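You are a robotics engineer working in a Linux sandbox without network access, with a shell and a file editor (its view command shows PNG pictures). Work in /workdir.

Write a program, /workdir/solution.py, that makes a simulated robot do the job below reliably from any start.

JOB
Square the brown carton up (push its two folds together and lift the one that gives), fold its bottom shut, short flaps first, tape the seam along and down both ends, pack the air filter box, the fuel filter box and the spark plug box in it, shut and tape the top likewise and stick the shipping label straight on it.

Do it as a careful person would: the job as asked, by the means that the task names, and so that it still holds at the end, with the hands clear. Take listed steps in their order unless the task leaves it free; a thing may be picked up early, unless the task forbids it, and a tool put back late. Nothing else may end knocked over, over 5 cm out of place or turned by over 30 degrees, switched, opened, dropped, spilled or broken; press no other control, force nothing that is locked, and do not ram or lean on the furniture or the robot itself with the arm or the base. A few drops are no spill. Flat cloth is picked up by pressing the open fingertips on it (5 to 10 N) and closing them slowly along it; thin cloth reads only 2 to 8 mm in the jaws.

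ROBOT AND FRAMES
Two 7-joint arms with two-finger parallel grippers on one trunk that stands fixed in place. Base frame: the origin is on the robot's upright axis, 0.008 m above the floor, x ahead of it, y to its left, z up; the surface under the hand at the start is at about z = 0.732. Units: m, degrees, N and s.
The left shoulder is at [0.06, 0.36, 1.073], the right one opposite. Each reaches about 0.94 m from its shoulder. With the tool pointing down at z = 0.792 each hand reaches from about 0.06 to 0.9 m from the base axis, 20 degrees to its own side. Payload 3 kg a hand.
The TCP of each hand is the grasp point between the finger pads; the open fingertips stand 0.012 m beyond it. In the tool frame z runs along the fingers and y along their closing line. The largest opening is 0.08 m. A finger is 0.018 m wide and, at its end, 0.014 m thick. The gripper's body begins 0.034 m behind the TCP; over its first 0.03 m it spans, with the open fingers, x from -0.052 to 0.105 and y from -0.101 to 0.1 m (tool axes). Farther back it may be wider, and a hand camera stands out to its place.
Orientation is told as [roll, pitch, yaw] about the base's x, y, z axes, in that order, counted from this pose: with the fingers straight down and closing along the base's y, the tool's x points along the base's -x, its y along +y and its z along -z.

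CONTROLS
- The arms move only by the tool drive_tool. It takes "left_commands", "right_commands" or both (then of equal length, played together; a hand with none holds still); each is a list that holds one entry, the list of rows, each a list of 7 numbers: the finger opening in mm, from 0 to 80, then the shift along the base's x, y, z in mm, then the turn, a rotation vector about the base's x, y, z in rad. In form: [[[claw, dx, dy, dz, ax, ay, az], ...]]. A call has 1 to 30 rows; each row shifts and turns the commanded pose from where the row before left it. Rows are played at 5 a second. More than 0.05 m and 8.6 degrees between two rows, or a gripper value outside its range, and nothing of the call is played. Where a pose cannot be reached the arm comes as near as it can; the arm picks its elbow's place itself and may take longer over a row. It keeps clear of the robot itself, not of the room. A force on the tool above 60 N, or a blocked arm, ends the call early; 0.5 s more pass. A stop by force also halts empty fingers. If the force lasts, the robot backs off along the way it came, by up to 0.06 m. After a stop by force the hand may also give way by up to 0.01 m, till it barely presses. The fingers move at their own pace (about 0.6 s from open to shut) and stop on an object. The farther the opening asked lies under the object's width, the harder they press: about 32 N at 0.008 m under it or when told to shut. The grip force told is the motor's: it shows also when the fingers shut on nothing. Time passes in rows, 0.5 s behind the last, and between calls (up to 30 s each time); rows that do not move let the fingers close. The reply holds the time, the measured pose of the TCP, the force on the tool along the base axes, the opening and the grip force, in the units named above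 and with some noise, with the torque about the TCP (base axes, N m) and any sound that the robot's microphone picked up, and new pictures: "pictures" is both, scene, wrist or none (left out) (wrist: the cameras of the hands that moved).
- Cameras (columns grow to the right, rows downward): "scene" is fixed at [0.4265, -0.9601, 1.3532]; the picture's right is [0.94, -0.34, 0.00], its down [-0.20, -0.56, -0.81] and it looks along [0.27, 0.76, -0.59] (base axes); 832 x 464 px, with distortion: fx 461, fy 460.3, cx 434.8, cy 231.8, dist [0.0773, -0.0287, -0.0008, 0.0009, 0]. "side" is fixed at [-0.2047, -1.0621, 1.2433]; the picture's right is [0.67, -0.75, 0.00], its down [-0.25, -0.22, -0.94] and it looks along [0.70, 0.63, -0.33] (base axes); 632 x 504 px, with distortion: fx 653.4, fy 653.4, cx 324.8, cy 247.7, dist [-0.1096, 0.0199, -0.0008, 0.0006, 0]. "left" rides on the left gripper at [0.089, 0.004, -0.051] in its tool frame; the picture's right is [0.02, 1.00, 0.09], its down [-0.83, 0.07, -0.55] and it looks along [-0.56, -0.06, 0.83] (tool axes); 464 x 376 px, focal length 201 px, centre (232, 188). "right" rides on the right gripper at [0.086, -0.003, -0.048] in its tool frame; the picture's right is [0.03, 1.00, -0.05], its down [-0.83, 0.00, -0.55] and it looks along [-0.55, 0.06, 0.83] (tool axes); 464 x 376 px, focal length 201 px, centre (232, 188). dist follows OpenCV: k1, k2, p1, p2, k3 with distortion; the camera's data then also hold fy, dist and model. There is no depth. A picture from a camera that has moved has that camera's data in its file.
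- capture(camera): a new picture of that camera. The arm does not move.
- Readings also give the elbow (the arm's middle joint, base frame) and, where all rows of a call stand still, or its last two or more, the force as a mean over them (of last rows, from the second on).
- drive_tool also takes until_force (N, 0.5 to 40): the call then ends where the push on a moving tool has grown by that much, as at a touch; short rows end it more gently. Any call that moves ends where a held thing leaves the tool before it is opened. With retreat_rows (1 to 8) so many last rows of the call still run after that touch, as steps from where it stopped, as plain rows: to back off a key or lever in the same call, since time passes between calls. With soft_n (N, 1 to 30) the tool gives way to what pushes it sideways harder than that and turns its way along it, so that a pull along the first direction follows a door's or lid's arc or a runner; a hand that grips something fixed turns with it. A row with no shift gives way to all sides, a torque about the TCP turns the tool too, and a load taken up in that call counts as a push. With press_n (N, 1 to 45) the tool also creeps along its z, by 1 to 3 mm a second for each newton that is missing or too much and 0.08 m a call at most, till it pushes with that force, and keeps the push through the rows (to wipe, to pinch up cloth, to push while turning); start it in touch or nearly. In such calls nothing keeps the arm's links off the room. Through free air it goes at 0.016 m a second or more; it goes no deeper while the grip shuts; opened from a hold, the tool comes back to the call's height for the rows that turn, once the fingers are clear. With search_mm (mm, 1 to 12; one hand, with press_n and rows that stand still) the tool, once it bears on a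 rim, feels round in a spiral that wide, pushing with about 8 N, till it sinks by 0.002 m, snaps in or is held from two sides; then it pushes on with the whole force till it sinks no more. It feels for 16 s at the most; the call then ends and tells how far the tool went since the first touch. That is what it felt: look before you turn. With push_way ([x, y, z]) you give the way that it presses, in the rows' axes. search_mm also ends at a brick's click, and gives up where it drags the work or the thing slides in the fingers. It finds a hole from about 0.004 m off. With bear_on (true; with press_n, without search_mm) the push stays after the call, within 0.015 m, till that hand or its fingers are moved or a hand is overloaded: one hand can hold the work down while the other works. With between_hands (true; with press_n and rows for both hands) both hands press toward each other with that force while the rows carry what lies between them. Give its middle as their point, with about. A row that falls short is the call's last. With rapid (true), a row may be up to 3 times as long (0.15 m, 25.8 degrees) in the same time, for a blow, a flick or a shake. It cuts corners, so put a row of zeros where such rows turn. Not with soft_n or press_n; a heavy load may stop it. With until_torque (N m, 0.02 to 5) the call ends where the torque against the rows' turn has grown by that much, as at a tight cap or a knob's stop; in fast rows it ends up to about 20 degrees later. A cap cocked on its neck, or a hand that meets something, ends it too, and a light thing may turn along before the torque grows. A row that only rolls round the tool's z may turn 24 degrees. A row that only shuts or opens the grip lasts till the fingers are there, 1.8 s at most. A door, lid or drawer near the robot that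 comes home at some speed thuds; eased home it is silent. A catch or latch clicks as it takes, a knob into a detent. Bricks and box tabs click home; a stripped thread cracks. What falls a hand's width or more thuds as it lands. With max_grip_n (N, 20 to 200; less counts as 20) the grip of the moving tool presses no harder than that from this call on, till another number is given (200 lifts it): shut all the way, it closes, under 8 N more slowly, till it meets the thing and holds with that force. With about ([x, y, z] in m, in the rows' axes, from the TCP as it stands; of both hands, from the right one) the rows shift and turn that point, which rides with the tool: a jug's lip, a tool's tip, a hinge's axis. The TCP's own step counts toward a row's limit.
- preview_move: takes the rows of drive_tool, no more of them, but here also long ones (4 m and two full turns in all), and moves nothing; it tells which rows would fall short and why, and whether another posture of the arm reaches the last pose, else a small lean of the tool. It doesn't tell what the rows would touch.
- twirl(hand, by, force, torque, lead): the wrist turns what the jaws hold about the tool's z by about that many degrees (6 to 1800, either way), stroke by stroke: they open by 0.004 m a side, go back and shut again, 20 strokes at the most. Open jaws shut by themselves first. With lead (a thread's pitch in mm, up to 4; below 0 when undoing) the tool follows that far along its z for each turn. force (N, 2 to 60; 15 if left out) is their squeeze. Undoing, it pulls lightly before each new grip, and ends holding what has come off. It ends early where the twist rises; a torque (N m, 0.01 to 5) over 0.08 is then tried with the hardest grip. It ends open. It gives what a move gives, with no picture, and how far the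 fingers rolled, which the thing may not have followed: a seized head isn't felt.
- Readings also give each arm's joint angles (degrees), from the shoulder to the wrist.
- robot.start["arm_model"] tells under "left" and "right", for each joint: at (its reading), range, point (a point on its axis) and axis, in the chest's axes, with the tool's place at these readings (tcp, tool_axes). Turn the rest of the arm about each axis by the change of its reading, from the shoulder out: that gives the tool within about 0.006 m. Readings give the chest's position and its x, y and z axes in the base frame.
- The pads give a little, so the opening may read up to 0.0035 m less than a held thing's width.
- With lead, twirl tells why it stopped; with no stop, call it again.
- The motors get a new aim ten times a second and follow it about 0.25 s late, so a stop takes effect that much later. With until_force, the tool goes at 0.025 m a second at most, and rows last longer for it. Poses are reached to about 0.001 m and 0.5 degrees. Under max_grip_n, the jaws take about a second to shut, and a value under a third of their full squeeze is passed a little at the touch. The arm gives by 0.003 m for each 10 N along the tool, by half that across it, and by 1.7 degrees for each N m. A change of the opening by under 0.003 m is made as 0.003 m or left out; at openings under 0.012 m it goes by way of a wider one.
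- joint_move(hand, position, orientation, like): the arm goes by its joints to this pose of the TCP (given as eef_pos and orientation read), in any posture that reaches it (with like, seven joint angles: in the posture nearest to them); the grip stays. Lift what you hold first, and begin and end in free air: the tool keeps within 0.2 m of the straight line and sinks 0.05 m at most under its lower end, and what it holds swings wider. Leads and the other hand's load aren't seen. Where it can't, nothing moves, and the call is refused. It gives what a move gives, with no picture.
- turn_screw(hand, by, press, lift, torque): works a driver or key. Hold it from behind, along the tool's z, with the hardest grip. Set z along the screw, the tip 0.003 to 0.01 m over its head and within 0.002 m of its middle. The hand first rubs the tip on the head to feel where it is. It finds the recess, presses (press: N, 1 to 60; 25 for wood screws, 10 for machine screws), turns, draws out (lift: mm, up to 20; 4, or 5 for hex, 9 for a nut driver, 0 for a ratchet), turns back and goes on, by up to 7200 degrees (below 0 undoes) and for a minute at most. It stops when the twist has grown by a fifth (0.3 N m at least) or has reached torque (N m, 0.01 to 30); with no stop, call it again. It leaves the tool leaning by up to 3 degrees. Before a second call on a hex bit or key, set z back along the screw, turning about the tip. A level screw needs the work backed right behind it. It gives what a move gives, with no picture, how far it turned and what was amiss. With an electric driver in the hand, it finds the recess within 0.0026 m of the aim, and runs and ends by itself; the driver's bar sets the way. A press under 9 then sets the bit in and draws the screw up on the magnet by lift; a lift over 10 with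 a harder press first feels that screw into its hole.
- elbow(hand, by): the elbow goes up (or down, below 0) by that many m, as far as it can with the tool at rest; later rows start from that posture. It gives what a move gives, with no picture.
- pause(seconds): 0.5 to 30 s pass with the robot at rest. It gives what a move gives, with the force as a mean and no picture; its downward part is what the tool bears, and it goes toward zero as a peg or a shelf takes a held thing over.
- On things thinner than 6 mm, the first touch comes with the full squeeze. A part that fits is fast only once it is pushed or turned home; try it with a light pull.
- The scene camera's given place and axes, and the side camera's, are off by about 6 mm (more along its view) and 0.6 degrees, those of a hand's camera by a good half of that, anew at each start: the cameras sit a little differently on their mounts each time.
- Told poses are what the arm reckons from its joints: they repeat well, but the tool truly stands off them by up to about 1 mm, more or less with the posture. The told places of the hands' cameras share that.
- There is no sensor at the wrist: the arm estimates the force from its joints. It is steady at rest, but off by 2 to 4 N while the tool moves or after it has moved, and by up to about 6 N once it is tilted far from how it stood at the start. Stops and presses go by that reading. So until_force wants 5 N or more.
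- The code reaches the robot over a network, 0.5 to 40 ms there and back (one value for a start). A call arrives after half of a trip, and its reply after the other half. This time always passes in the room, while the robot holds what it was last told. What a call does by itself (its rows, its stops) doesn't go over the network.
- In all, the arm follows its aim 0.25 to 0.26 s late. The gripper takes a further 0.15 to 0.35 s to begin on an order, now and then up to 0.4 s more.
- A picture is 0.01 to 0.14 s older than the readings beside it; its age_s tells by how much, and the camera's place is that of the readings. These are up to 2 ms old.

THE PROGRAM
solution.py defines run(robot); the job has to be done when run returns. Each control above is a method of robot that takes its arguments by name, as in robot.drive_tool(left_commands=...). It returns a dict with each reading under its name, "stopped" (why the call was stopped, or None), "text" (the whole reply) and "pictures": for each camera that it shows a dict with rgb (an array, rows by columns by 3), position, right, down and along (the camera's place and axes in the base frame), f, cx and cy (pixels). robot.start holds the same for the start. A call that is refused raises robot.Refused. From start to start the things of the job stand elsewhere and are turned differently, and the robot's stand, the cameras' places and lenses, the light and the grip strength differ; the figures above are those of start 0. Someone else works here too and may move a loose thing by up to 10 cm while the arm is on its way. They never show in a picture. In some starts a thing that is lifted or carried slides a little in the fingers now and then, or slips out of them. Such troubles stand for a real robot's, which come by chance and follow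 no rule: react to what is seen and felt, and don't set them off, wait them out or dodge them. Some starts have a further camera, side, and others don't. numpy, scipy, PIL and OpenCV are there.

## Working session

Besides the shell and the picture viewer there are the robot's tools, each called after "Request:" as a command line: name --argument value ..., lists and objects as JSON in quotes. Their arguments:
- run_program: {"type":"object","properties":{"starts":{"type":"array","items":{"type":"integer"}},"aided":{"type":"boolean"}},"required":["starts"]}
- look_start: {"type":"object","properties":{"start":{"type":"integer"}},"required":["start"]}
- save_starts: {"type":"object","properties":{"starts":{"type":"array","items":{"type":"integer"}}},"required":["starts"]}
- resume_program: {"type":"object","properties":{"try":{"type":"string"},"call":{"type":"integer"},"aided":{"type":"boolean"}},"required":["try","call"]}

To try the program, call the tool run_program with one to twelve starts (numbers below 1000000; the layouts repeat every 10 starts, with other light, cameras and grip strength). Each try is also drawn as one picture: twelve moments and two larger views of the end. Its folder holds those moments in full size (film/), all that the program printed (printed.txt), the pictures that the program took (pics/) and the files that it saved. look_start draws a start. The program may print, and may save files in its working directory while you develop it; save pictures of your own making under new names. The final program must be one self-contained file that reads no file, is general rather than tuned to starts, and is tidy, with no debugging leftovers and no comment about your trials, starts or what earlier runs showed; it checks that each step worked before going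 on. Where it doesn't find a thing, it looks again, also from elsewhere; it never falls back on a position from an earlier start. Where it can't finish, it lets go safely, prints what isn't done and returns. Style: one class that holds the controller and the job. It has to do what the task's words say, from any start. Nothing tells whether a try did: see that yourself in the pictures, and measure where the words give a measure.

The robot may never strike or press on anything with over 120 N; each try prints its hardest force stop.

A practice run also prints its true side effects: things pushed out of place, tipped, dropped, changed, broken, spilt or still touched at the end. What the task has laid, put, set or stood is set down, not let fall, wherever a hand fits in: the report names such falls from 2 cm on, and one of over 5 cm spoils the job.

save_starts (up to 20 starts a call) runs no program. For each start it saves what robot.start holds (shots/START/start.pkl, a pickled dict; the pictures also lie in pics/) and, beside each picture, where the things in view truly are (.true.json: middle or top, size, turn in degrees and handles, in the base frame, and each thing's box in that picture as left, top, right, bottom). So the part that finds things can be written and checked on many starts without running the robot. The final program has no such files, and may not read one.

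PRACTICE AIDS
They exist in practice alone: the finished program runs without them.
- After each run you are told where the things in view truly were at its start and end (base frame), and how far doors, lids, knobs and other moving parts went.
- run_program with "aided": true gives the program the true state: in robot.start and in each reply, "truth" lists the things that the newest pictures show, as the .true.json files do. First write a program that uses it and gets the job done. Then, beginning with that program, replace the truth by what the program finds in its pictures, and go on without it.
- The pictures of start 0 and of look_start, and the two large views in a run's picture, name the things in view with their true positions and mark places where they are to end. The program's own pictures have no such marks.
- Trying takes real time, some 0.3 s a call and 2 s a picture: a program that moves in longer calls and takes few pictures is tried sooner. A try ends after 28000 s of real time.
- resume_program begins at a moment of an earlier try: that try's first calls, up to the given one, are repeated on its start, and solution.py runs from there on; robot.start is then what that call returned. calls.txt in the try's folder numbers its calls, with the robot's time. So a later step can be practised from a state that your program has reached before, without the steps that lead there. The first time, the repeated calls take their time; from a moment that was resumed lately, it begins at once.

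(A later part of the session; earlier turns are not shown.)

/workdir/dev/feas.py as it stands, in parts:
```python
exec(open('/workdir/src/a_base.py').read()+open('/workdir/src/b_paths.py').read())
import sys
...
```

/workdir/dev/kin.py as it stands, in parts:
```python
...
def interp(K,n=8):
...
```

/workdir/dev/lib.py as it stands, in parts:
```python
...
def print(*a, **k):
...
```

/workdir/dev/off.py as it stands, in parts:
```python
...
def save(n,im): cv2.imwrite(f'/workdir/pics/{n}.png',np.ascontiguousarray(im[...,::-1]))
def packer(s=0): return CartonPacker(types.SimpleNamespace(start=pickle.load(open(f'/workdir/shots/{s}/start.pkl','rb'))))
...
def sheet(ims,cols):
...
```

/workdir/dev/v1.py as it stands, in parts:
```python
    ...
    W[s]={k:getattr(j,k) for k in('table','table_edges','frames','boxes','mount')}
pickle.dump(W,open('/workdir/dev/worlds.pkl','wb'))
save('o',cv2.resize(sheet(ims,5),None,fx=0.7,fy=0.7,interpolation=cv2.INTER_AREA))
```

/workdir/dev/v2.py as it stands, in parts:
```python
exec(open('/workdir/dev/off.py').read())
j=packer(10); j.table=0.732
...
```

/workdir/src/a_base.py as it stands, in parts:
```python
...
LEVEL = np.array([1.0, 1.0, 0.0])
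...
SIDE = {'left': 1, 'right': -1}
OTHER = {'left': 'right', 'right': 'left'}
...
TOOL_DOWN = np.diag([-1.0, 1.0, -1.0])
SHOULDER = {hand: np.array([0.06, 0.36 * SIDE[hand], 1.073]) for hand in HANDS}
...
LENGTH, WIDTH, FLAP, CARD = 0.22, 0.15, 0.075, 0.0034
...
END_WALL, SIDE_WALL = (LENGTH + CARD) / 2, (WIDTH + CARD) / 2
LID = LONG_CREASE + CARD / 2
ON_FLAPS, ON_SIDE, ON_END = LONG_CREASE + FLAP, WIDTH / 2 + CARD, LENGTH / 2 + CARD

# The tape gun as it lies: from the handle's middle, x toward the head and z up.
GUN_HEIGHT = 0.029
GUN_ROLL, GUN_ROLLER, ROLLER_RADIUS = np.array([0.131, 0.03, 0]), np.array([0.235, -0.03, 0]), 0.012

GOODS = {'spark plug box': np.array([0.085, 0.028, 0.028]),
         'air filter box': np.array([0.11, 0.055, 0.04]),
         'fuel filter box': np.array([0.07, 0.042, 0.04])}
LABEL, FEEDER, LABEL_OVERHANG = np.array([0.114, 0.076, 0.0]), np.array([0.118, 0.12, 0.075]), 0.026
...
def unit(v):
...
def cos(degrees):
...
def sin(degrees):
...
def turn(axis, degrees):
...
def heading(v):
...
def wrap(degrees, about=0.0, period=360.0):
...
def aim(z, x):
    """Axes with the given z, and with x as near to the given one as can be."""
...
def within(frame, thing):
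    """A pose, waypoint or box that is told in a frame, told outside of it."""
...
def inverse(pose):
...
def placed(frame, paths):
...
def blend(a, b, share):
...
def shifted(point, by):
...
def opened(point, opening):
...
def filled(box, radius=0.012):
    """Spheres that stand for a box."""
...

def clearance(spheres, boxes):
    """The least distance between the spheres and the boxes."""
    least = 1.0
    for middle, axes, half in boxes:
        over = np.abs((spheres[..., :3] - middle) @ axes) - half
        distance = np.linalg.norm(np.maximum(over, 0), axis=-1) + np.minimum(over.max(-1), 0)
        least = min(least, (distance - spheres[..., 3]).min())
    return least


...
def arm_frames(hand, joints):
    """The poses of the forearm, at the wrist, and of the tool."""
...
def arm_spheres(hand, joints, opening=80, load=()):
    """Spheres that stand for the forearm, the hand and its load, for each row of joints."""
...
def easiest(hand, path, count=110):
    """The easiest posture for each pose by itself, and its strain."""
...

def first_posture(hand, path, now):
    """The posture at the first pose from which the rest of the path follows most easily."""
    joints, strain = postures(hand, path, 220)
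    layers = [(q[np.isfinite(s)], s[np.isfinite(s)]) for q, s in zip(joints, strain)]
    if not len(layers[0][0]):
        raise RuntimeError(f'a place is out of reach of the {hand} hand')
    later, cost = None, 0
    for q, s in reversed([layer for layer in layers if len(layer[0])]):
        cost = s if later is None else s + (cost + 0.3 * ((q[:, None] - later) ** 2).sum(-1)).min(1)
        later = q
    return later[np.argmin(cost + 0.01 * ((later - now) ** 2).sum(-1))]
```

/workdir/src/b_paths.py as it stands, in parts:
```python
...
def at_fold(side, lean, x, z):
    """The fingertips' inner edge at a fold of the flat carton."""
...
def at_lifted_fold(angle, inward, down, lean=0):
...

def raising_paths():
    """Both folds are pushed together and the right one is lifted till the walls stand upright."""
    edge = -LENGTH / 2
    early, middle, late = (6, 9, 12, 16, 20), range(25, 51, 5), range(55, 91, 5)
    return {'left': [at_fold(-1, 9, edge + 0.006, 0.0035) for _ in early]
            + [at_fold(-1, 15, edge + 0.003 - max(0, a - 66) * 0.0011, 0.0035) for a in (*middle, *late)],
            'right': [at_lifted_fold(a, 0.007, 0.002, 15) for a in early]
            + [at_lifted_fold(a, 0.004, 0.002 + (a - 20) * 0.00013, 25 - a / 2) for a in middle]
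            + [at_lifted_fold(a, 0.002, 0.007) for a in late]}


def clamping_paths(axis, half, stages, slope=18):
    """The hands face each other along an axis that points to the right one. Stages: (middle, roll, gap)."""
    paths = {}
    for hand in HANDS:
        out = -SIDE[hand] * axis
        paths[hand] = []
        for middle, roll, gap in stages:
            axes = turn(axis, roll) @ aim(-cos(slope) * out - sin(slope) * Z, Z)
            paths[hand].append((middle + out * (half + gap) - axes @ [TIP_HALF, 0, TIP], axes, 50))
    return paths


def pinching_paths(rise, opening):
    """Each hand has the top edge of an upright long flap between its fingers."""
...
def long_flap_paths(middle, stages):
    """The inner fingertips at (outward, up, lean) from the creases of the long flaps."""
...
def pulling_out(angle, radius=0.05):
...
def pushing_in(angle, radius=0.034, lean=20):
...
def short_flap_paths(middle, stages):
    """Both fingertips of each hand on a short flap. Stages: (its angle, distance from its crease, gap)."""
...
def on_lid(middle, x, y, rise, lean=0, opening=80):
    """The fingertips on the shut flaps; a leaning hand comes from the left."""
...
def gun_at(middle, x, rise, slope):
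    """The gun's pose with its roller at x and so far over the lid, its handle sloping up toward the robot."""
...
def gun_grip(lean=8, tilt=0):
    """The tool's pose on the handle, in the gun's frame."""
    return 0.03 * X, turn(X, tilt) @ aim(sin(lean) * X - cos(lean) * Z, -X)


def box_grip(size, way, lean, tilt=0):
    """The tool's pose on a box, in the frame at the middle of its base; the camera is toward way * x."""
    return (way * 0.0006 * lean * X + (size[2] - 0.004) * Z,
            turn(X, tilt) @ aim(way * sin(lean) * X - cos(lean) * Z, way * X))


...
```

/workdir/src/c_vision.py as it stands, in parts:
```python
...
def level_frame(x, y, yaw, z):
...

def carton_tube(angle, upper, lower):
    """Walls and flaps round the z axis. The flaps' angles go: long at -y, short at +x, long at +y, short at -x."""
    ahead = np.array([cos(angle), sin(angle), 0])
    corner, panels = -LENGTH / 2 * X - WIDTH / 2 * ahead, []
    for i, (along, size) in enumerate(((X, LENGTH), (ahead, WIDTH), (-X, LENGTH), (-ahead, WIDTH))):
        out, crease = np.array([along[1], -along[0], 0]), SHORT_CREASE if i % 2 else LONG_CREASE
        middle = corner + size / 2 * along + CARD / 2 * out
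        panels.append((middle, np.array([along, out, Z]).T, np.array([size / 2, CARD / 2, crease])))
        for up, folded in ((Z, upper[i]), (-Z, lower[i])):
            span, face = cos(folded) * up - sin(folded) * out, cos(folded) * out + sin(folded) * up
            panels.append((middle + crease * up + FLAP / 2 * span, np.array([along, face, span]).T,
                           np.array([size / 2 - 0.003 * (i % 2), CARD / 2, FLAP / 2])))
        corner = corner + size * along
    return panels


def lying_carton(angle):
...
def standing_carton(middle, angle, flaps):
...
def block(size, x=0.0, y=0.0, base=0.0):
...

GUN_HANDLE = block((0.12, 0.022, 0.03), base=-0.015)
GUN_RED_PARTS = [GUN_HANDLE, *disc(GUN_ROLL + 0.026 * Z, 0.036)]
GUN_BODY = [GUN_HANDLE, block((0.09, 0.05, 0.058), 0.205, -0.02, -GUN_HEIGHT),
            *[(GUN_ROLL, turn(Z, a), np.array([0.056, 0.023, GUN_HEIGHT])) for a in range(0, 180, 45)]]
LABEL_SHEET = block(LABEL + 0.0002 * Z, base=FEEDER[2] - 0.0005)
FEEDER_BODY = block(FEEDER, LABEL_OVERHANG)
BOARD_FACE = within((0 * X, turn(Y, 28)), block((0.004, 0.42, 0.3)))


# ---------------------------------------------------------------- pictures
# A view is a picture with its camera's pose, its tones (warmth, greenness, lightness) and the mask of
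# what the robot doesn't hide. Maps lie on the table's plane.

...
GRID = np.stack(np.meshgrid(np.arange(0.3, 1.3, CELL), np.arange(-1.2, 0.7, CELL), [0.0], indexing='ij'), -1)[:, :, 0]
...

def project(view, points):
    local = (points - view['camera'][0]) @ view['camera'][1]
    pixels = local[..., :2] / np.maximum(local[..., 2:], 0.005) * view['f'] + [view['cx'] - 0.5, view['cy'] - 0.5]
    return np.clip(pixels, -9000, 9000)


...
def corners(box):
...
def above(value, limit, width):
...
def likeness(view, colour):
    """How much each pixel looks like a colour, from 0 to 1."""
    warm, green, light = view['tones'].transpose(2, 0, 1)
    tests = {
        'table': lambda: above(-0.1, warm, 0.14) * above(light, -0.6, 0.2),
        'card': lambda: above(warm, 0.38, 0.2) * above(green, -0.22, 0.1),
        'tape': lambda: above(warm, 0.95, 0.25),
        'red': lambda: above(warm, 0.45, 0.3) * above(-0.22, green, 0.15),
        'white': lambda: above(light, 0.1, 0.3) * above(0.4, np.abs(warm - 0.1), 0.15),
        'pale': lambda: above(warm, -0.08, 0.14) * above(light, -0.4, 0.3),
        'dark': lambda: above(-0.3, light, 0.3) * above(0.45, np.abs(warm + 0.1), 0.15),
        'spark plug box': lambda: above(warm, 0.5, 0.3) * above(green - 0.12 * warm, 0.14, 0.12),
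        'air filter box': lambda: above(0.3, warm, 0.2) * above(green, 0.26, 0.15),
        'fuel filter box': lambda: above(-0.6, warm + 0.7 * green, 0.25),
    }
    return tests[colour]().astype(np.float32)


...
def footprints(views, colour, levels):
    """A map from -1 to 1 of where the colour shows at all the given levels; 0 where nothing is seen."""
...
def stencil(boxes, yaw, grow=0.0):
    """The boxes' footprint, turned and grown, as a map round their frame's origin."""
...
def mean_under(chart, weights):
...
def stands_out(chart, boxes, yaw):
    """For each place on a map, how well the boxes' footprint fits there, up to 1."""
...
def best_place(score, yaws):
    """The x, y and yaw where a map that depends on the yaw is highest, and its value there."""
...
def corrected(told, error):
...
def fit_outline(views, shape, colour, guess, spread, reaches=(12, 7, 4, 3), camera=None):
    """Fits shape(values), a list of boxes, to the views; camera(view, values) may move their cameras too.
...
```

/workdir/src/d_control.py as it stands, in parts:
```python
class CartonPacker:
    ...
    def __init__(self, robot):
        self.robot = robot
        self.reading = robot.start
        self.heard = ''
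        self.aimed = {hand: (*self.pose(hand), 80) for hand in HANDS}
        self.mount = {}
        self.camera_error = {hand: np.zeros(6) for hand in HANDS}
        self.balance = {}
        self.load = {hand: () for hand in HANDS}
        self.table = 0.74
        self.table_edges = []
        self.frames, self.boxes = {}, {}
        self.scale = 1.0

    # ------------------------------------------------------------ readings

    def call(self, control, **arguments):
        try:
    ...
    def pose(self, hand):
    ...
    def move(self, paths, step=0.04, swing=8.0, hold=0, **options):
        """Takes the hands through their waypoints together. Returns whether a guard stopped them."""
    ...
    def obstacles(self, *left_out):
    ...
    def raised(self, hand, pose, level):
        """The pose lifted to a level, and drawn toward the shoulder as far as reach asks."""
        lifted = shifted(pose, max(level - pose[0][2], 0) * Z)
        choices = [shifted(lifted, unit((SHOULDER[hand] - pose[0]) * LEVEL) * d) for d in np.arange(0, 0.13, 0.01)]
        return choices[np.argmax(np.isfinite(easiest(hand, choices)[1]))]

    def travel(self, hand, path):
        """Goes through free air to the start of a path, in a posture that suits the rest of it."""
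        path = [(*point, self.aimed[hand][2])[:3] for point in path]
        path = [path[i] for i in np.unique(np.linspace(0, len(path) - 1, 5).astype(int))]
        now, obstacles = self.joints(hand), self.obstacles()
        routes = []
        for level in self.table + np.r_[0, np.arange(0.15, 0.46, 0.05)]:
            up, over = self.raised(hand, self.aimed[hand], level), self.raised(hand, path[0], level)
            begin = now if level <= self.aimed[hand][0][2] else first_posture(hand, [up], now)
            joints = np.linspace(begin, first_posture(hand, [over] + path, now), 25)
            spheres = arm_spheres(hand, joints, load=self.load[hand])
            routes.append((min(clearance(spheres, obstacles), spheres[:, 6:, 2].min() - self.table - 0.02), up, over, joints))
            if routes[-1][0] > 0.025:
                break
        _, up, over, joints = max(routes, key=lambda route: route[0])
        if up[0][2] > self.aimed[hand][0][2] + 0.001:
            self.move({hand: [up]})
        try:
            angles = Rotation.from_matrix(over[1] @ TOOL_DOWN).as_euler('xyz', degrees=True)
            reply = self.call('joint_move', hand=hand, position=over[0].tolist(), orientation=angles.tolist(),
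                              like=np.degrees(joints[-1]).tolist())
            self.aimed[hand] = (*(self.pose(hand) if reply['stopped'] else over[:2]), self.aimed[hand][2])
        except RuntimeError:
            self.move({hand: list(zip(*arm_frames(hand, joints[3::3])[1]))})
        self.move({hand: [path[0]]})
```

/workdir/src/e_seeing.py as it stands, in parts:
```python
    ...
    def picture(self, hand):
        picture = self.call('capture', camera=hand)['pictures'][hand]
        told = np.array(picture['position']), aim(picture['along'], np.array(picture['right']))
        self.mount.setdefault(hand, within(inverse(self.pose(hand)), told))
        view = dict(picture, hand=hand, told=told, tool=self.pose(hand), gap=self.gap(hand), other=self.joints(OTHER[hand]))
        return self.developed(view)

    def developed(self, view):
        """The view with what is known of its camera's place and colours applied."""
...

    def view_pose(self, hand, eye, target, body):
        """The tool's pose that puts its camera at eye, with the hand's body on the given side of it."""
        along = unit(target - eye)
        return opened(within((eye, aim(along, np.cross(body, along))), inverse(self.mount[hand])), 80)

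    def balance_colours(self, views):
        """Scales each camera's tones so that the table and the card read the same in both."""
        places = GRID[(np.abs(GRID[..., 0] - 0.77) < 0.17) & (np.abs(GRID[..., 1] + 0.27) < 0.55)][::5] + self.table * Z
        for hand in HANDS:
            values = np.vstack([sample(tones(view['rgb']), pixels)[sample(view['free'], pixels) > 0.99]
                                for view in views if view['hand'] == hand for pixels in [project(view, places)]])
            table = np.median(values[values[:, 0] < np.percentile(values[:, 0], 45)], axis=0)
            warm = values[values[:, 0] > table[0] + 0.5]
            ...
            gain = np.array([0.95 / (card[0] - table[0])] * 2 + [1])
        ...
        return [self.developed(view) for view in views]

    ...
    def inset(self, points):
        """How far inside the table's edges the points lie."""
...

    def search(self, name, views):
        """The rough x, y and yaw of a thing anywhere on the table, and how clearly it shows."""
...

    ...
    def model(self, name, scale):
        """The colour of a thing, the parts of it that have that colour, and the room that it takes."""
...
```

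View /workdir/pics/out.png

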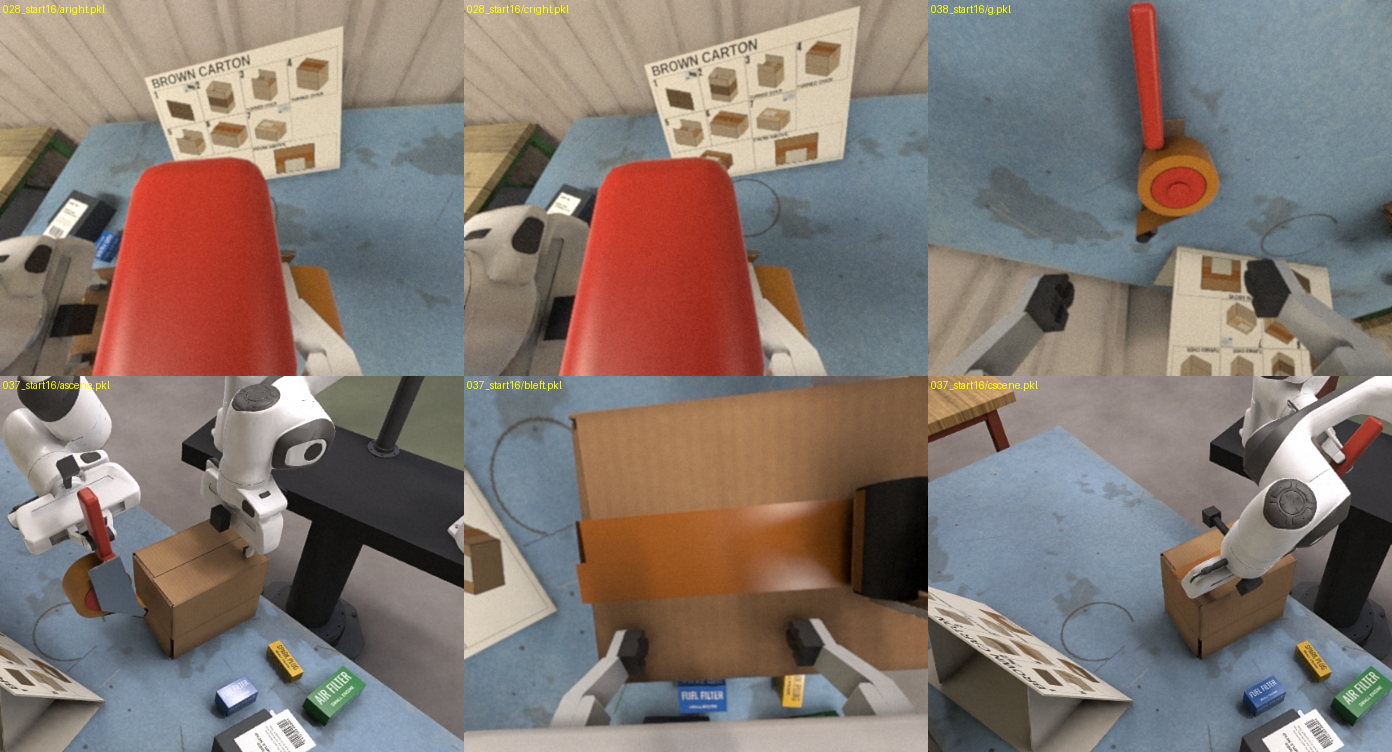

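```bash
cd /workdir && python3 - <<'E'
import re
def sub(f,a,b,n=1):
    s=open(f).read(); assert a in s,(f,a); open(f,'w').write(s.replace(a,b) if n==0 else s.replace(a,b,n))
sub('src/c_vision.py',"BOARD_FACE = within((0 * X, turn(Y, 28)), block((0.004, 0.42, 0.3)))","BOARD_FACE = within((0 * X, turn(Y, 30)), block((0.004, 0.42, 0.32)))")
sub('src/c_vision.py',"'pale': lambda: above(warm, -0.08, 0.14) * above(light, -0.4, 0.3),","'pale': lambda: above(warm, -0.08, 0.14) * above(0.45, warm, 0.15) * above(light, -0.4, 0.3),")
s=open('src/e_seeing.py').read()
s=s[:s.index("    def search(self, name, views):")]+'''    def model(self, name, form):
        """The colour of a thing, the parts of it that have that colour, and the room that it takes.

        The form of a box is its scale, that of the carton the angle of its walls and then those of its upper flaps.
        """
        if name == 'label':
            return 'white', [LABEL_SHEET], [LABEL_SHEET, FEEDER_BODY]
        if name == 'board':
            return 'pale', [BOARD_FACE], [BOARD_FACE]
        if name == 'gun':
            return 'red', GUN_RED_PARTS, GUN_BODY
        if name in GOODS:
            return name, [block(self.sizes[name] * form[0])], [block(self.sizes[name] * form[0])]
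        panels = standing_carton(self.middle, form[0], form[1:]) if self.middle else lying_carton(form[0])
        return 'card', panels, panels

    def note(self, name, frame, form=None):
        self.frames[name] = frame
        self.forms[name] = np.array(self.forms[name] if form is None else form, float)
        self.boxes[name] = [within(frame, box) for box in self.model(name, self.forms[name])[2]]

    def search(self, name, views):
        """The rough x, y and yaw of a thing anywhere on the table, and how clearly it shows."""
        on_table = (self.inset(GRID) > -0.02) & (GRID @ self.table_edges[0][0] - self.table_edges[0][1] < 0.7)
        colour, parts, _ = self.model(name, self.forms[name])

        def chart(colour, *heights):
            return footprints(views, colour, self.table + np.array(heights))

        if name == 'label':
            white, dark = chart('white', FEEDER[2]), chart('dark', FEEDER[2])
            rim = [block((0.1, 0.016, 0), LABEL_OVERHANG, y) for y in (-0.05, 0.05)]
            return best_place(lambda yaw: on_table * (mean_under(white, stencil(parts, yaw))
                                                      + mean_under(dark, stencil(rim, yaw))) / 2, np.arange(-90, 90, 6))
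        if name == 'board':
            pale, table = chart('pale', 0), chart('table', 0)
            foot, before = ([block((0.02, 0.42, 0), x)] for x in (0.01, -0.01))
            beside = [block((0.02, 0.03, 0), 0.01, y) for y in (-0.23, 0.23)]
            return best_place(lambda yaw: on_table * (2 * mean_under(pale, stencil(foot, yaw)) + sum(
                mean_under(table, stencil(zone, yaw)) for zone in (before, beside))) / 4, np.arange(-45, 46, 2))
        points = np.vstack([corners(box) for box in parts])
        if name == 'gun':
            shows, yaws = chart(colour, 0.048), np.arange(-180, 180, 5)
        else:
            if name == 'carton' and self.middle:
                points = points[points[:, 2] < self.middle + LID]
                points[:, :2] = np.clip(points[:, :2], [-END_WALL, -SIDE_WALL], [END_WALL, SIDE_WALL])
            shows, yaws = chart(colour, 0.003, points[:, 2].max()), np.arange(-180, 0, 4 if name == 'carton' else 7.5)
            parts = [block(np.ptp(points, axis=0), *(points.min(0) + points.max(0))[:2] / 2)]
        return best_place(lambda yaw: on_table * stands_out(shows, parts, yaw), yaws)

    def shape(self, name, values):
        frame = level_frame(*values[:3], self.table)
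        return [within(frame, box) for box in self.model(name, values[3:3 + len(self.forms[name])])[1]]

    def locate(self, name, views):
        """Fits a thing to the views: where it was last, or else where it shows best. Returns whether it was found."""
        form = self.forms[name]
        spread = [0.02, 0.02, 10, *([0.05] if name in GOODS else [5, 20, 20, 20, 20])[:len(form)]]

        def fit(place):
            return fit_outline(views, lambda values: self.shape(name, values), self.model(name, form)[0], [*place, *form], spread)

        last = self.frames.get(name)
        values, share, _ = fit(place_of(last)) if last else (None, 0, None)
        if share < 0.85:
            place, score = self.search(name, views)
            if last and name in ('carton', *GOODS):
                place[2] = wrap(place[2], place_of(last)[2], 180)
            values, share, _ = max((values, share - 0.05, None), fit(place), key=lambda result: result[1])
            if score < 0.2 or share < 0.5:
                return False
        self.note(name, level_frame(*values[:3], self.table), values[3:])
        return True

    def overview(self, shift=0.0):
        """Views of the whole table from above."""
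        eyes = [(hand, np.array([0.7 - abs(shift), y + shift, 1.16]))
                for hand, y in (('right', -0.66), ('left', 0.0), ('left', 0.3), ('right', -0.33))]
        return [self.view_from(hand, eye, eye + 0.2 * X - Z) for hand, eye in eyes]

    def flanking_views(self, name):
        """A view of a thing's last place from either side."""
        middle = np.mean([box[0] for box in self.boxes[name]], axis=0)
        return [self.view_from(hand, middle + [-0.12, 0.22 * SIDE[hand], 0.25], middle) for hand in HANDS]

    def find(self, name, views=None):
        """Looks for a thing in the given views, then round its last place, then over the whole table."""
        if not (views and self.locate(name, views)
                or name in self.frames and self.locate(name, self.flanking_views(name))
                or any(self.locate(name, self.overview(shift)) for shift in (0.06, -0.1))):
            raise RuntimeError(f'the {name} is not to be found')

    def calibrate_cameras(self):
        """Finds how the cameras truly sit on the hands, from views of the flat carton."""
        frame, views = self.frames['carton'], []
        for hand in HANDS:
            end = frame[0] + frame[1] @ X * (WIDTH / 2 - 0.1 * SIDE[hand])
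            for eye, body in (((-0.03, 0, 0.34), (-1, 0.3, 0)), ((-0.08, 0.04, 0.2), (1, 0, 0)), ((-0.02, 0.15, 0.15), (0, -1, 0))):
                mirror = np.array([1, SIDE[hand], 1])
                views.append(self.view_from(hand, end + eye * mirror, end, body * mirror))
            self.retire(hand)

        def camera(view, values):
            return corrected(view['told'], values[4:].reshape(2, 6)[HANDS.index(view['hand'])])

        self.find('carton', views)
        values, share, _ = fit_outline(views, lambda values: self.shape('carton', values), 'card',
                                       [*place_of(self.frames['carton']), *self.forms['carton'], *np.zeros(12)],
                                       [0.02, 0.02, 5, 1] + ([0.004] * 3 + [0.007] * 3) * 2, (16, 9, 5, 3, 3), camera)
        if share < 0.6:
            raise RuntimeError('the views of the carton do not agree')
        self.camera_error = dict(zip(HANDS, values[4:].reshape(2, 6)))
        self.note('carton', level_frame(*values[:3], self.table), values[3:4])
'''
a=s.index("    def view_pose"); b=s.index("    def balance_colours")
s=s[:a]+'''    def view_from(self, hand, eye, target, body=None):
        """A view of a target from as near to a place as the arm gets, with the hand on the given side of its camera."""
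        home = unit((SHOULDER[hand] - eye) * LEVEL)
        if body is None:
            body = home if unit(target - eye)[2] < -0.9 else (target - eye) * LEVEL
        poses = []
        for place in eye + np.arange(0, 0.4, 0.02)[:, None] * home:
            camera = aim(target - place, np.cross(body, target - place)) @ turn(X, -11)
            poses.append(opened(within((place, camera), inverse(self.mount[hand])), 80))
        self.travel(hand, [poses[np.argmin(easiest(hand, poses)[1] + 0.15 * np.arange(len(poses)))]])
        return self.picture(hand)

'''+s[b:]
s=s.replace('''        told = np.array(picture['position']), aim(picture['along'], np.array(picture['right']))
        self.mount.setdefault(hand, within(inverse(self.pose(hand)), told))
        view = dict(picture, hand=hand, told=told, tool=self.pose(hand), gap=self.gap(hand), other=self.joints(OTHER[hand]))
        return self.developed(view)
''','''        return self.developed(dict(picture, hand=hand, told=camera_pose(picture), tool=self.pose(hand),
                                   gap=self.gap(hand), other=self.joints(OTHER[hand])))
''')
open('src/e_seeing.py','w').write(s)
sub('src/c_vision.py','''def project(view, points):''','''def camera_pose(picture):
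    return np.array(picture['position']), aim(picture['along'], np.array(picture['right']))


def project(view, points):''')
sub('src/c_vision.py','''def carton_tube(''','''def place_of(frame):
    return [frame[0][0], frame[0][1], heading(frame[1][:, 0])]


def carton_tube(''')
# gun frame now lies on the table under the handle's middle
sub('src/a_base.py','''# The tape gun as it lies: from the handle's middle, x toward the head and z up.
GUN_HEIGHT = 0.029
GUN_ROLL, GUN_ROLLER, ROLLER_RADIUS = np.array([0.131, 0.03, 0]), np.array([0.235, -0.03, 0]), 0.012''','''# The tape gun as it lies: from the table under the handle's middle, x toward the head and z up.
GUN_HEIGHT, ROLLER_RADIUS = 0.029, 0.012
GUN_ROLL, GUN_ROLLER = np.array([[0.131, 0.03, GUN_HEIGHT], [0.235, -0.03, GUN_HEIGHT]])''')
sub('src/c_vision.py',"base=-0.015)","base=GUN_HEIGHT - 0.015)")
sub('src/c_vision.py',"0.205, -0.02, -GUN_HEIGHT)","0.205, -0.02)")
sub('src/b_paths.py',"return 0.03 * X, turn(X, tilt) @ aim(sin(lean) * X - cos(lean) * Z, -X)","return 0.03 * X + GUN_HEIGHT * Z, turn(X, tilt) @ aim(sin(lean) * X - cos(lean) * Z, -X), 60 - abs(tilt) / 2")
sub('src/b_paths.py','''def box_grip(size, way, lean, tilt=0):''','''def box_grip(size, way, lean=27, tilt=0, skew=0):''')
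sub('src/b_paths.py','''            turn(X, tilt) @ aim(way * sin(lean) * X - cos(lean) * Z, way * X))''','''            turn(Z, skew) @ turn(X, tilt) @ aim(way * sin(lean) * X - cos(lean) * Z, way * X),
            min(1000 * size[1] + 22 + (abs(tilt) + abs(skew)) / 3, 80))''')
sub('src/d_control.py','''        self.mount = {}
''','''        self.mount = {hand: within(inverse(self.pose(hand)), camera_pose(robot.start['pictures'][hand])) for hand in HANDS}
''')
sub('src/d_control.py','''        self.frames, self.boxes = {}, {}
        self.scale = 1.0
''','''        self.frames, self.boxes = {}, {}
        self.forms = {'carton': [2], 'gun': [], 'label': [], 'board': [], **{name: [1] for name in GOODS}}
        self.sizes = dict(GOODS)
        self.middle = 0
        self.squaring_place = self.work_place = self.gun_home = self.swept = None
''')
sub('src/d_control.py',"        self.load = {hand: () for hand in HANDS}\n","        self.held = {}\n")
s=open('src/d_control.py').read()
s=s[:s.index("    def travel(")]+'''    def travel(self, hand, path):
        """Goes through free air to the start of a path, in a posture that suits the rest of it."""
        path = [(*point, self.aimed[hand][2])[:3] for point in path]
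        path = [path[i] for i in np.unique(np.linspace(0, len(path) - 1, 5).astype(int))]
        now, load, routes = self.joints(hand), (), []
        name, grip = self.held.get(hand, (None, None))
        if name:
            load = np.vstack([filled(within(inverse(grip), box)) for box in self.model(name, self.forms[name])[2]])
        for level in self.table + np.r_[0, np.arange(0.12, 0.46, 0.04)]:
            up, over = self.raised(hand, self.aimed[hand], level), self.raised(hand, path[0], level)
            begin = now if level <= self.aimed[hand][0][2] else first_posture(hand, [up], now, 10)
            joints = np.linspace(begin, first_posture(hand, [over] + path, now), 25)
            spheres = arm_spheres(hand, joints, self.aimed[hand][2], load)
            places, axes = arm_frames(hand, joints)[1]
            if name:
                sag = (np.linspace(up[0], over[0], 25) - places) * Z
                places, spheres[..., :3] = places + sag, spheres[..., :3] + sag[:, None]
            room = min(clearance(spheres, self.obstacles(name)), (spheres[..., 2] - spheres[..., 3]).min() - self.table + 0.01)
            routes.append((room, up, over, joints[-1], list(zip(places, axes))[3:-1:3]))
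            if room > 0.025:
                break
        _, up, over, posture, between = max(routes, key=lambda route: route[0])
        if up[0][2] > self.aimed[hand][0][2] + 0.001:
            self.move({hand: [up]})
        if name or not self.swing_to(hand, over, posture):
            self.move({hand: between + [over]}, step=0.03)
        self.move({hand: [path[0]]})

    def swing_to(self, hand, pose, posture):
        angles = Rotation.from_matrix(pose[1] @ TOOL_DOWN).as_euler('xyz', degrees=True)
        try:
            reply = self.call('joint_move', hand=hand, position=pose[0].tolist(), orientation=angles.tolist(),
                              like=np.degrees(posture).tolist())
        except RuntimeError:
            return False
        self.aimed[hand] = opened(self.pose(hand) if reply['stopped'] else pose, self.aimed[hand][2])
        if reply['stopped']:
            raise RuntimeError(reply['stopped'])
        return True

    def travel_both(self, paths):
        for hand in HANDS:
            self.travel(hand, paths[hand])

    def retire(self, hand):
        self.travel(hand, [(np.array([0.48, 0.42 * SIDE[hand], 1.04]), TOOL_DOWN, 80)])
'''
s=s.replace('''        lifted = shifted(pose, max(level - pose[0][2], 0) * Z)
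''','''        if level <= pose[0][2]:
            return pose
        lifted = shifted(pose, (level - pose[0][2]) * Z)
''')
open('src/d_control.py','w').write(s)
sub('src/a_base.py',"def first_posture(hand, path, now):","def first_posture(hand, path, now, inertia=0.01):")
sub('src/a_base.py',"cost + 0.01 * ((later","cost + inertia * ((later")
s=open('src/b_paths.py').read()
a=s.index("def raising_paths"); b=s.index("def clamping_paths")
s=s[:a]+'''def raising_paths(start):
    """Both folds are pushed together and the right one is lifted from an angle till the walls stand upright."""
    edge = -LENGTH / 2
    left = [at_fold(-1, 9, edge - 0.006, 0.0045), at_fold(-1, 9, edge + 0.003, 0.0035)]
    if start < 6:
        fold = LENGTH / 2 + WIDTH
        left.append(at_fold(-1, 9, edge + 0.008, 0.0035))
        right = [at_fold(1, 15, fold + 0.006, 0.007), at_fold(1, 15, fold - 0.003, 0.007), at_fold(1, 15, fold - 0.008, 0.013)]
    else:
        right = [at_lifted_fold(start, inward, 0.003, np.clip(25 - start / 2, 0, 15)) for inward in (-0.01, 0.003)]
    for angle in (6, 9, 12, 16, *range(20, 91, 5)):
        if angle > start:
            left.append(at_fold(-1, 9 if angle <= 20 else 15, edge + np.interp(angle, (20, 25, 66, 90), (6, 3, 3, -23)) / 1000, 0.0035))
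            right.append(at_lifted_fold(angle, np.interp(angle, (20, 25, 50, 55), (7, 4, 4, 2)) / 1000,
                                        np.interp(angle, (20, 55), (0.002, 0.007)), np.clip(25 - angle / 2, 0, 15)))
    return {'left': left, 'right': right}


'''+s[b:]
s+='''

def box_in_carton(hand, x, base, tilt=0):
    """The pose of a box that lies across the upright carton, for a hand that has its camera toward the box's x."""
    return x * X + base * Z, turn(Y, -tilt) @ turn(Z, -90 * SIDE[hand])


def joined(*many):
    return {hand: [point for paths in many for point in paths.get(hand, ())] for hand in HANDS}
'''
open('src/b_paths.py','w').write(s)
E
cat > src/f_planning.py <<'E'

    # ------------------------------------------------------------ planning

    def burden(self, frame, paths, room, footing):
        """How hard some work is at a place, and the spheres that it sweeps there."""
        swept, strain = [placed_spheres(frame, room)], 0
        for hand, path in placed(frame, paths).items():
            joints, strains = easiest(hand, path, 40)
            strain = max(strain, min(strains.max(), 10 + np.isinf(strains).sum()))
            swept.append(arm_spheres(hand, joints[np.isfinite(strains)]).reshape(-1, 4))
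        swept = np.vstack(swept)
        tight = max(0.03 - clearance(swept, self.obstacles('carton', *GOODS)), 0)
        overhang = max(0.005 - self.inset(corners(within(frame, footing))).min(), 0)
        return strain + (tight / 0.02) ** 2 + (overhang / 0.025) ** 2, swept

    def best_place_for(self, work, places, reluctance):
        """The place that suits some work best: the best of the given ones, and then of those next to it."""
        def cost(place):
            return self.burden(level_frame(*place, self.table), *work)[0] + reluctance(place)

        best = min(places, key=cost)
        for steps in ((0.015, 0.025, 5), (0.007, 0.012, 2.5)):
            best = min((np.add(best, np.multiply(steps, way)) for way in itertools.product((0, -1, 1), repeat=3)), key=cost)
        return level_frame(*best, self.table)

    def choose_places(self):
        """Where the carton is squared up and where it is closed: within reach of both arms and clear of all that stays."""
        squaring, closing = squaring_work(), closing_work()
        now, flat = self.frames['carton'], filled(FLAT_CARTON, 0.006)
        fixed = self.obstacles('carton', *GOODS)
        room = min(clearance(placed_spheres(now, flat), fixed), 0.015)

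        def slide(place):
            return np.vstack([placed_spheres(blend(now, level_frame(*place, self.table), share), flat) for share in (0.2, 0.5, 1)])

        def sliding(place):
            far = np.linalg.norm((np.array(place) - place_of(now)) / (0.5, 0.5, 60))
            return far + 0.3 * (far > 0.001) + (max(room - clearance(slide(place), fixed), 0) / 0.006) ** 2

        self.work_place = self.best_place_for(closing, itertools.product((0.62, 0.65, 0.68), np.arange(-0.25, 0.16, 0.05), (-20, -10)),
                                              lambda place: (place[1] + 0.08) ** 2 * 8 + ((place[2] + 14) / 25) ** 2)
        places = itertools.product((0.64, 0.68, 0.72), np.arange(-0.2, 0.21, 0.05), (-105, -93, -81, -69))
        self.squaring_place = self.best_place_for(squaring, [place_of(now), *places], sliding)
        self.swept = np.vstack([self.burden(self.work_place, *closing)[1], self.burden(self.squaring_place, *squaring)[1],
                                slide(place_of(self.squaring_place)), filled(within(self.frames['label'], LABEL_ACCESS))])
        self.swept = self.swept[self.swept[:, 2] - self.swept[:, 3] < self.table + 0.09]

    def grips(self, name):
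        """The ways to take a thing, as (hand, waypoint in its frame, reluctance); those without reluctance suit its use."""
        tilts = (0, -15, 15, -24, 24, -32, 32)
        if name == 'gun':
            return [('right', gun_grip(lean, tilt), abs(lean - 8) / 100 + abs(tilt) / 40) for lean in (8, -15, 30) for tilt in tilts]
        size = self.sizes[name] * self.forms[name][0]
        variants = [(27, tilt, 0) for tilt in tilts] + [(lean, 0, 0) for lean in (0, 45)]
        variants += [(45, tilt, skew) for tilt in tilts[:5] for skew in (-25, 25)]
        return [(hand, box_grip(size, way, lean, tilt, skew), abs(lean - 27) / 200 + abs(tilt) / 40 + abs(skew) / 40)
                for hand in HANDS for way in (1, -1) for lean, tilt, skew in variants]

    def grip_costs(self, grips, frame, obstacles):
        """How hard each grip is for a thing that lies at a place."""
        costs = []
        for hand, grip, reluctance in grips:
            point = within(frame, grip)
            joints, strain = easiest(hand, [point, shifted(point, 0.05 * Z)], 60)
            spheres = arm_spheres(hand, joints, grip[2])
            room = min(clearance(spheres, obstacles), (spheres[:, :-4, 2] - spheres[:, :-4, 3]).min() - self.table)
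            costs.append(strain.max() + reluctance + (max(0.01 - room, 0) / 0.01) ** 2)
        return np.array(costs)

    def free_places(self, near, radius):
        """Places on the table that are free so far around, the nearest first."""
        places = GRID[::6, ::6].reshape(-1, 3) + self.table * Z
        places = places[(self.inset(places) > radius) & (places[:, 0] < 0.9)]
        return (place for place in places[np.argsort(np.linalg.norm(places - near, axis=1))]
                if clearance(np.r_[place, radius], self.obstacles()) > 0)

    def awkwardness(self, name, frame):
        """How badly a place suits a thing that has to stay out of the way and be taken later."""
        boxes = [within(frame, box) for box in self.model(name, self.forms[name])[2]]
        inside = self.inset(np.vstack([corners(box) for box in boxes])).min()
        cost = (max(0.02 - min(clearance(self.swept, boxes), inside + 0.01), 0) / 0.012) ** 2
        if cost > 4:
            return cost
        later = [within(self.work_place, box) for box in standing_carton(LID, 90, (-55, 0, -55, 0))]
        proper = [grip for grip in self.grips(name) if not grip[2]]
        return cost + min(self.grip_costs(proper, frame, self.obstacles(name, 'carton') + later).min(), 4)

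    def parking_place(self, name):
        """A good place for a thing that it can be carried to from where it lies."""
        grips, others, now = self.grips(name), self.obstacles(name), self.frames[name]
        here = self.grip_costs(grips, now, others)
        usable = np.argsort(here)[:8]
        own = np.vstack([filled(box) for box in self.model(name, self.forms[name])[2]])
        best = np.inf, now
        for place in self.free_places(now[0], 0.0 if name == 'gun' else 0.04):
            far = 2 * np.linalg.norm(place - now[0])
            if far + here.min() > best[0]:
                break
            for yaw in np.arange(-90, 91, 30):
                frame = place, turn(Z, yaw) @ now[1]
                cost = far + abs(yaw) / 600 + (max(0.03 - clearance(placed_spheres(frame, own), others), 0) / 0.012) ** 2
                cost += self.awkwardness(name, frame) if cost < min(best[0], 4) else np.inf
                if cost + here.min() < min(best[0], 6):
                    there = self.grip_costs([grips[i] for i in usable], frame, others)
                    best = min(best, (cost + np.maximum(here[usable], there).min(), frame), key=lambda choice: choice[0])
        return best[1]
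E
cat > src/cb_work.py <<'E'
E
rm src/cb_work.py
python3 - <<'E'
def sub(f,a,b,n=1):
    s=open(f).read(); assert a in s,(f,a); open(f,'w').write(s.replace(a,b,n))
sub('/workdir/src/c_vision.py','''

# ---------------------------------------------------------------- pictures''','''FLAT_CARTON = block((LENGTH + WIDTH, 2 * ON_FLAPS, 0.012), WIDTH / 2)
LABEL_ACCESS = block((0.18, 0.08, 0.06), -0.15, base=0.04)


# ---------------------------------------------------------------- the room that work takes
# Each is told by its outermost poses, the spheres round what is moved, and the box that the table has to bear.

def squaring_work():
    folds = {'left': [at_fold(-1, 15, x, 0.0035) for x in (-0.145, -0.1)],
             'right': [at_fold(1, 15, 0.28, 0.007)] + [at_lifted_fold(angle, 0, 0) for angle in (50, 90, 135)]}
    clamp = clamping_paths(X, ON_END, [(ON_SIDE * Z, 20, 0.03), (ON_SIDE * Z, 20, -0.01), (0.17 * Z, 0, 0)])
    return joined(folds, clamp), filled(block((0.49, 2 * ON_FLAPS, 0.03), 0.02)), block((LENGTH + WIDTH, 0.17, 0), WIDTH / 2)


def closing_work():
    paths = [clamping_paths(-Y, ON_SIDE, [(ON_FLAPS * Z, 45, 0.03), (0.185 * Z, 0, 0), (ON_END * Z, -45, 0.03),
                                          (ON_END * Z - 0.035 * X, 60, 0.03), (0.087 * Z, -30, 0.03)])]
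    crosswise = 0 * X, turn(Z, -QUARTER_TURN)
    paths.append(placed(crosswise, clamping_paths(X, ON_END, [(0.17 * Z, -50, 0), (ON_FLAPS * Z, -70, 0.03)])))
    paths += [pinching_paths(0, 0), placed(crosswise, pinching_paths(0, 0))]
    room = [within((0 * X, turn(Z, -yaw)), block((2 * ON_END, 2 * ON_SIDE, 0.02), base=0.03)) for yaw in np.linspace(0, QUARTER_TURN, 4)]
    for middle in (ON_FLAPS, LID):
        guns = [gun_at(middle, *stage) for stage in ((0.15, 0.03, 96), (0.145, -0.05, 96), (0.02, 0.009, 96), (-0.05, 0.006, 42),
                                                     (-0.131, 0, 42), (-0.122, -0.045, 42), (-0.15, -0.045, 58))]
        room += [within(guns[1], box) for box in GUN_BODY[1:3]]
        paths += [long_flap_paths(middle, [(-0.012, 0.09, 20), pulling_out(85), (0.09, 0.015, 35), pushing_in(100)]),
                  short_flap_paths(middle, [(0, 0.085, 0.008), (0, 0.05, 0.008), (90, 0.03, 0), (160, 0.03, 0)]),
                  {'right': [within(gun, gun_grip()) for gun in guns], 'left': [on_lid(middle, -0.08, 0, 0), on_lid(middle, 0.04, 0.05, 0, 26)]}]
    return joined(*paths), np.vstack([filled(box) for box in room]), block((LENGTH, WIDTH, 0))


# ---------------------------------------------------------------- pictures''')
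sub('/workdir/src/a_base.py','''def clearance(''','''def placed_spheres(frame, spheres):
    return np.column_stack([frame[0] + spheres[:, :3] @ frame[1].T, spheres[:, 3]])


def clearance(''')
sub('/workdir/src/a_base.py','''
# The tape gun as it lies''','''QUARTER_TURN = 70

# The tape gun as it lies''')
E
cat > dev/p1.py <<'E'
exec(open('/workdir/dev/off.py').read())
W=pickle.load(open('/workdir/dev/worlds.pkl','rb'))
def world(s):
    j=packer(s); w=W[s]; j.table=w['table']; j.table_edges=w['table_edges']
    for n,f in w['frames'].items():
        p=place_of(f)
        if n=='label': p[2]=wrap(p[2],0,180)
        if n=='board' and p[0]<0.8: p[0]=1.0
        j.note(n,level_frame(*p,j.table),w.get('forms',{}).get(n))
    return j
def top(j,extra=()):
    im=np.full((300,560,3),255,np.uint8); px=lambda p:(int((0.55-p[1])*350),int((1.2-p[0])*350))
    for c in j.swept:
        h=c[2]-j.table-0.06
        if h<c[3]: cv2.circle(im,px(c),int(350*np.sqrt(c[3]**2-max(h,0)**2)),(225,225,225),-1)
    for n,o in j.table_edges: t=np.cross(Z,n); cv2.line(im,px(n*o-2*t),px(n*o+2*t),(0,0,255),1)
    def box(b,c): cv2.polylines(im,[cv2.convexHull(np.array([px(p) for p in corners(b)]))],True,c,1)
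    for b in extra: box(b,(180,180,0))
    for n,B in j.boxes.items():
        for b in (B if n!='carton' else [within(j.frames[n],FLAT_CARTON)]): box(b,(0,0,0))
    box(within(j.squaring_place,FLAT_CARTON),(255,0,0)); box(within(j.work_place,block((LENGTH,WIDTH,0))),(0,160,0))
    return im
if __name__=='__main__':
    ims=[]
    for s in map(int,sys.argv[1:] or range(10)):
        j=world(s); t0=time.time(); j.choose_places(); t1=time.time()
        print(s,'work',np.round(place_of(j.work_place),3),round(j.burden(j.work_place,*closing_work())[0],2),'sq',np.round(np.subtract(place_of(j.squaring_place),place_of(j.frames['carton'])),3),round(j.burden(j.squaring_place,*squaring_work())[0],2),round(t1-t0),end=' | ')
        old=[]
        for n in (*GOODS,'gun'):
            a=j.awkwardness(n,j.frames[n])
            if a>0.6:
                old+=j.boxes[n]; j.note(n,j.parking_place(n)); print(n[:3],round(a,1),'->',round(j.awkwardness(n,j.frames[n]),1),end=' ')
        print(round(time.time()-t1)); ims.append(top(j,old))
    save('o',sheet(ims,3))
E
python3 dev/p1.py
```

```text
0 work [ 0.62  -0.162 -2.5  ] 1.8 sq [-0.036  0.1   23.769] 0.15 1 | spa 12.6 -> 0.0 air 19.1 -> 0.0 fue 14.1 -> 0.0 gun 4.0 -> 0.0 5
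1 work [  0.665  -0.175 -15.   ] 0.47 sq [-0.069  0.159  2.382] 0.08 1 | spa 12.7 -> 0.0 air 19.1 -> 0.0 fue 10.7 -> 0.0 5
2 work [  0.687  -0.037 -17.5  ] 0.56 sq [-0.029 -0.004  6.595] 0.08 1 | air 16.6 -> 0.0 fue 17.7 -> 0.0 gun 4.0 -> 0.0 1
3 work [  0.672  -0.113 -17.5  ] 0.44 sq [-0.022 -0.085 -1.447] 0.11 1 | air 9.9 -> 0.0 fue 5.5 -> 0.0 1
4 work [ 0.65  -0.062 -7.5  ] 0.71 sq [-0.017  0.044  9.556] 0.02 1 | air 19.1 -> 0.0 fue 11.7 -> 0.0 1
5 work [  0.665   0.037 -15.   ] 1.68 sq [-0.015  0.072 -7.516] 0.02 1 | spa 7.1 -> 0.0 air 17.0 -> 0.0 fue 4.9 -> 0.0 gun 4.0 -> 0.0 5
6 work [  0.635  -0.125 -10.   ] 0.45 sq [-0.033  0.015 -0.607] 0.05 1 | spa 5.4 -> 0.1 air 3.5 -> 0.0 fue 10.1 -> 0.0 1
7 work [  0.672  -0.05  -12.5  ] 1.18 sq [-0.053  0.001  3.5  ] 0.02 1 | spa 4.0 -> 0.0 air 17.7 -> 0.0 fue 0.8 -> 0.0 gun 4.0 -> 0.0 2
8 work [  0.672  -0.1   -17.5  ] 0.45 sq [ 0.033  0.118 -0.189] 0.03 1 | spa 14.4 -> 0.0 air 17.2 -> 0.0 fue 4.0 -> 0.0 5
9 work [  0.665  -0.1   -10.   ] 0.66 sq [-0.087  0.028  0.597] 0.04 1 | spa 10.8 -> 0.0 air 8.7 -> 0.0 fue 4.0 -> 0.0 4
```

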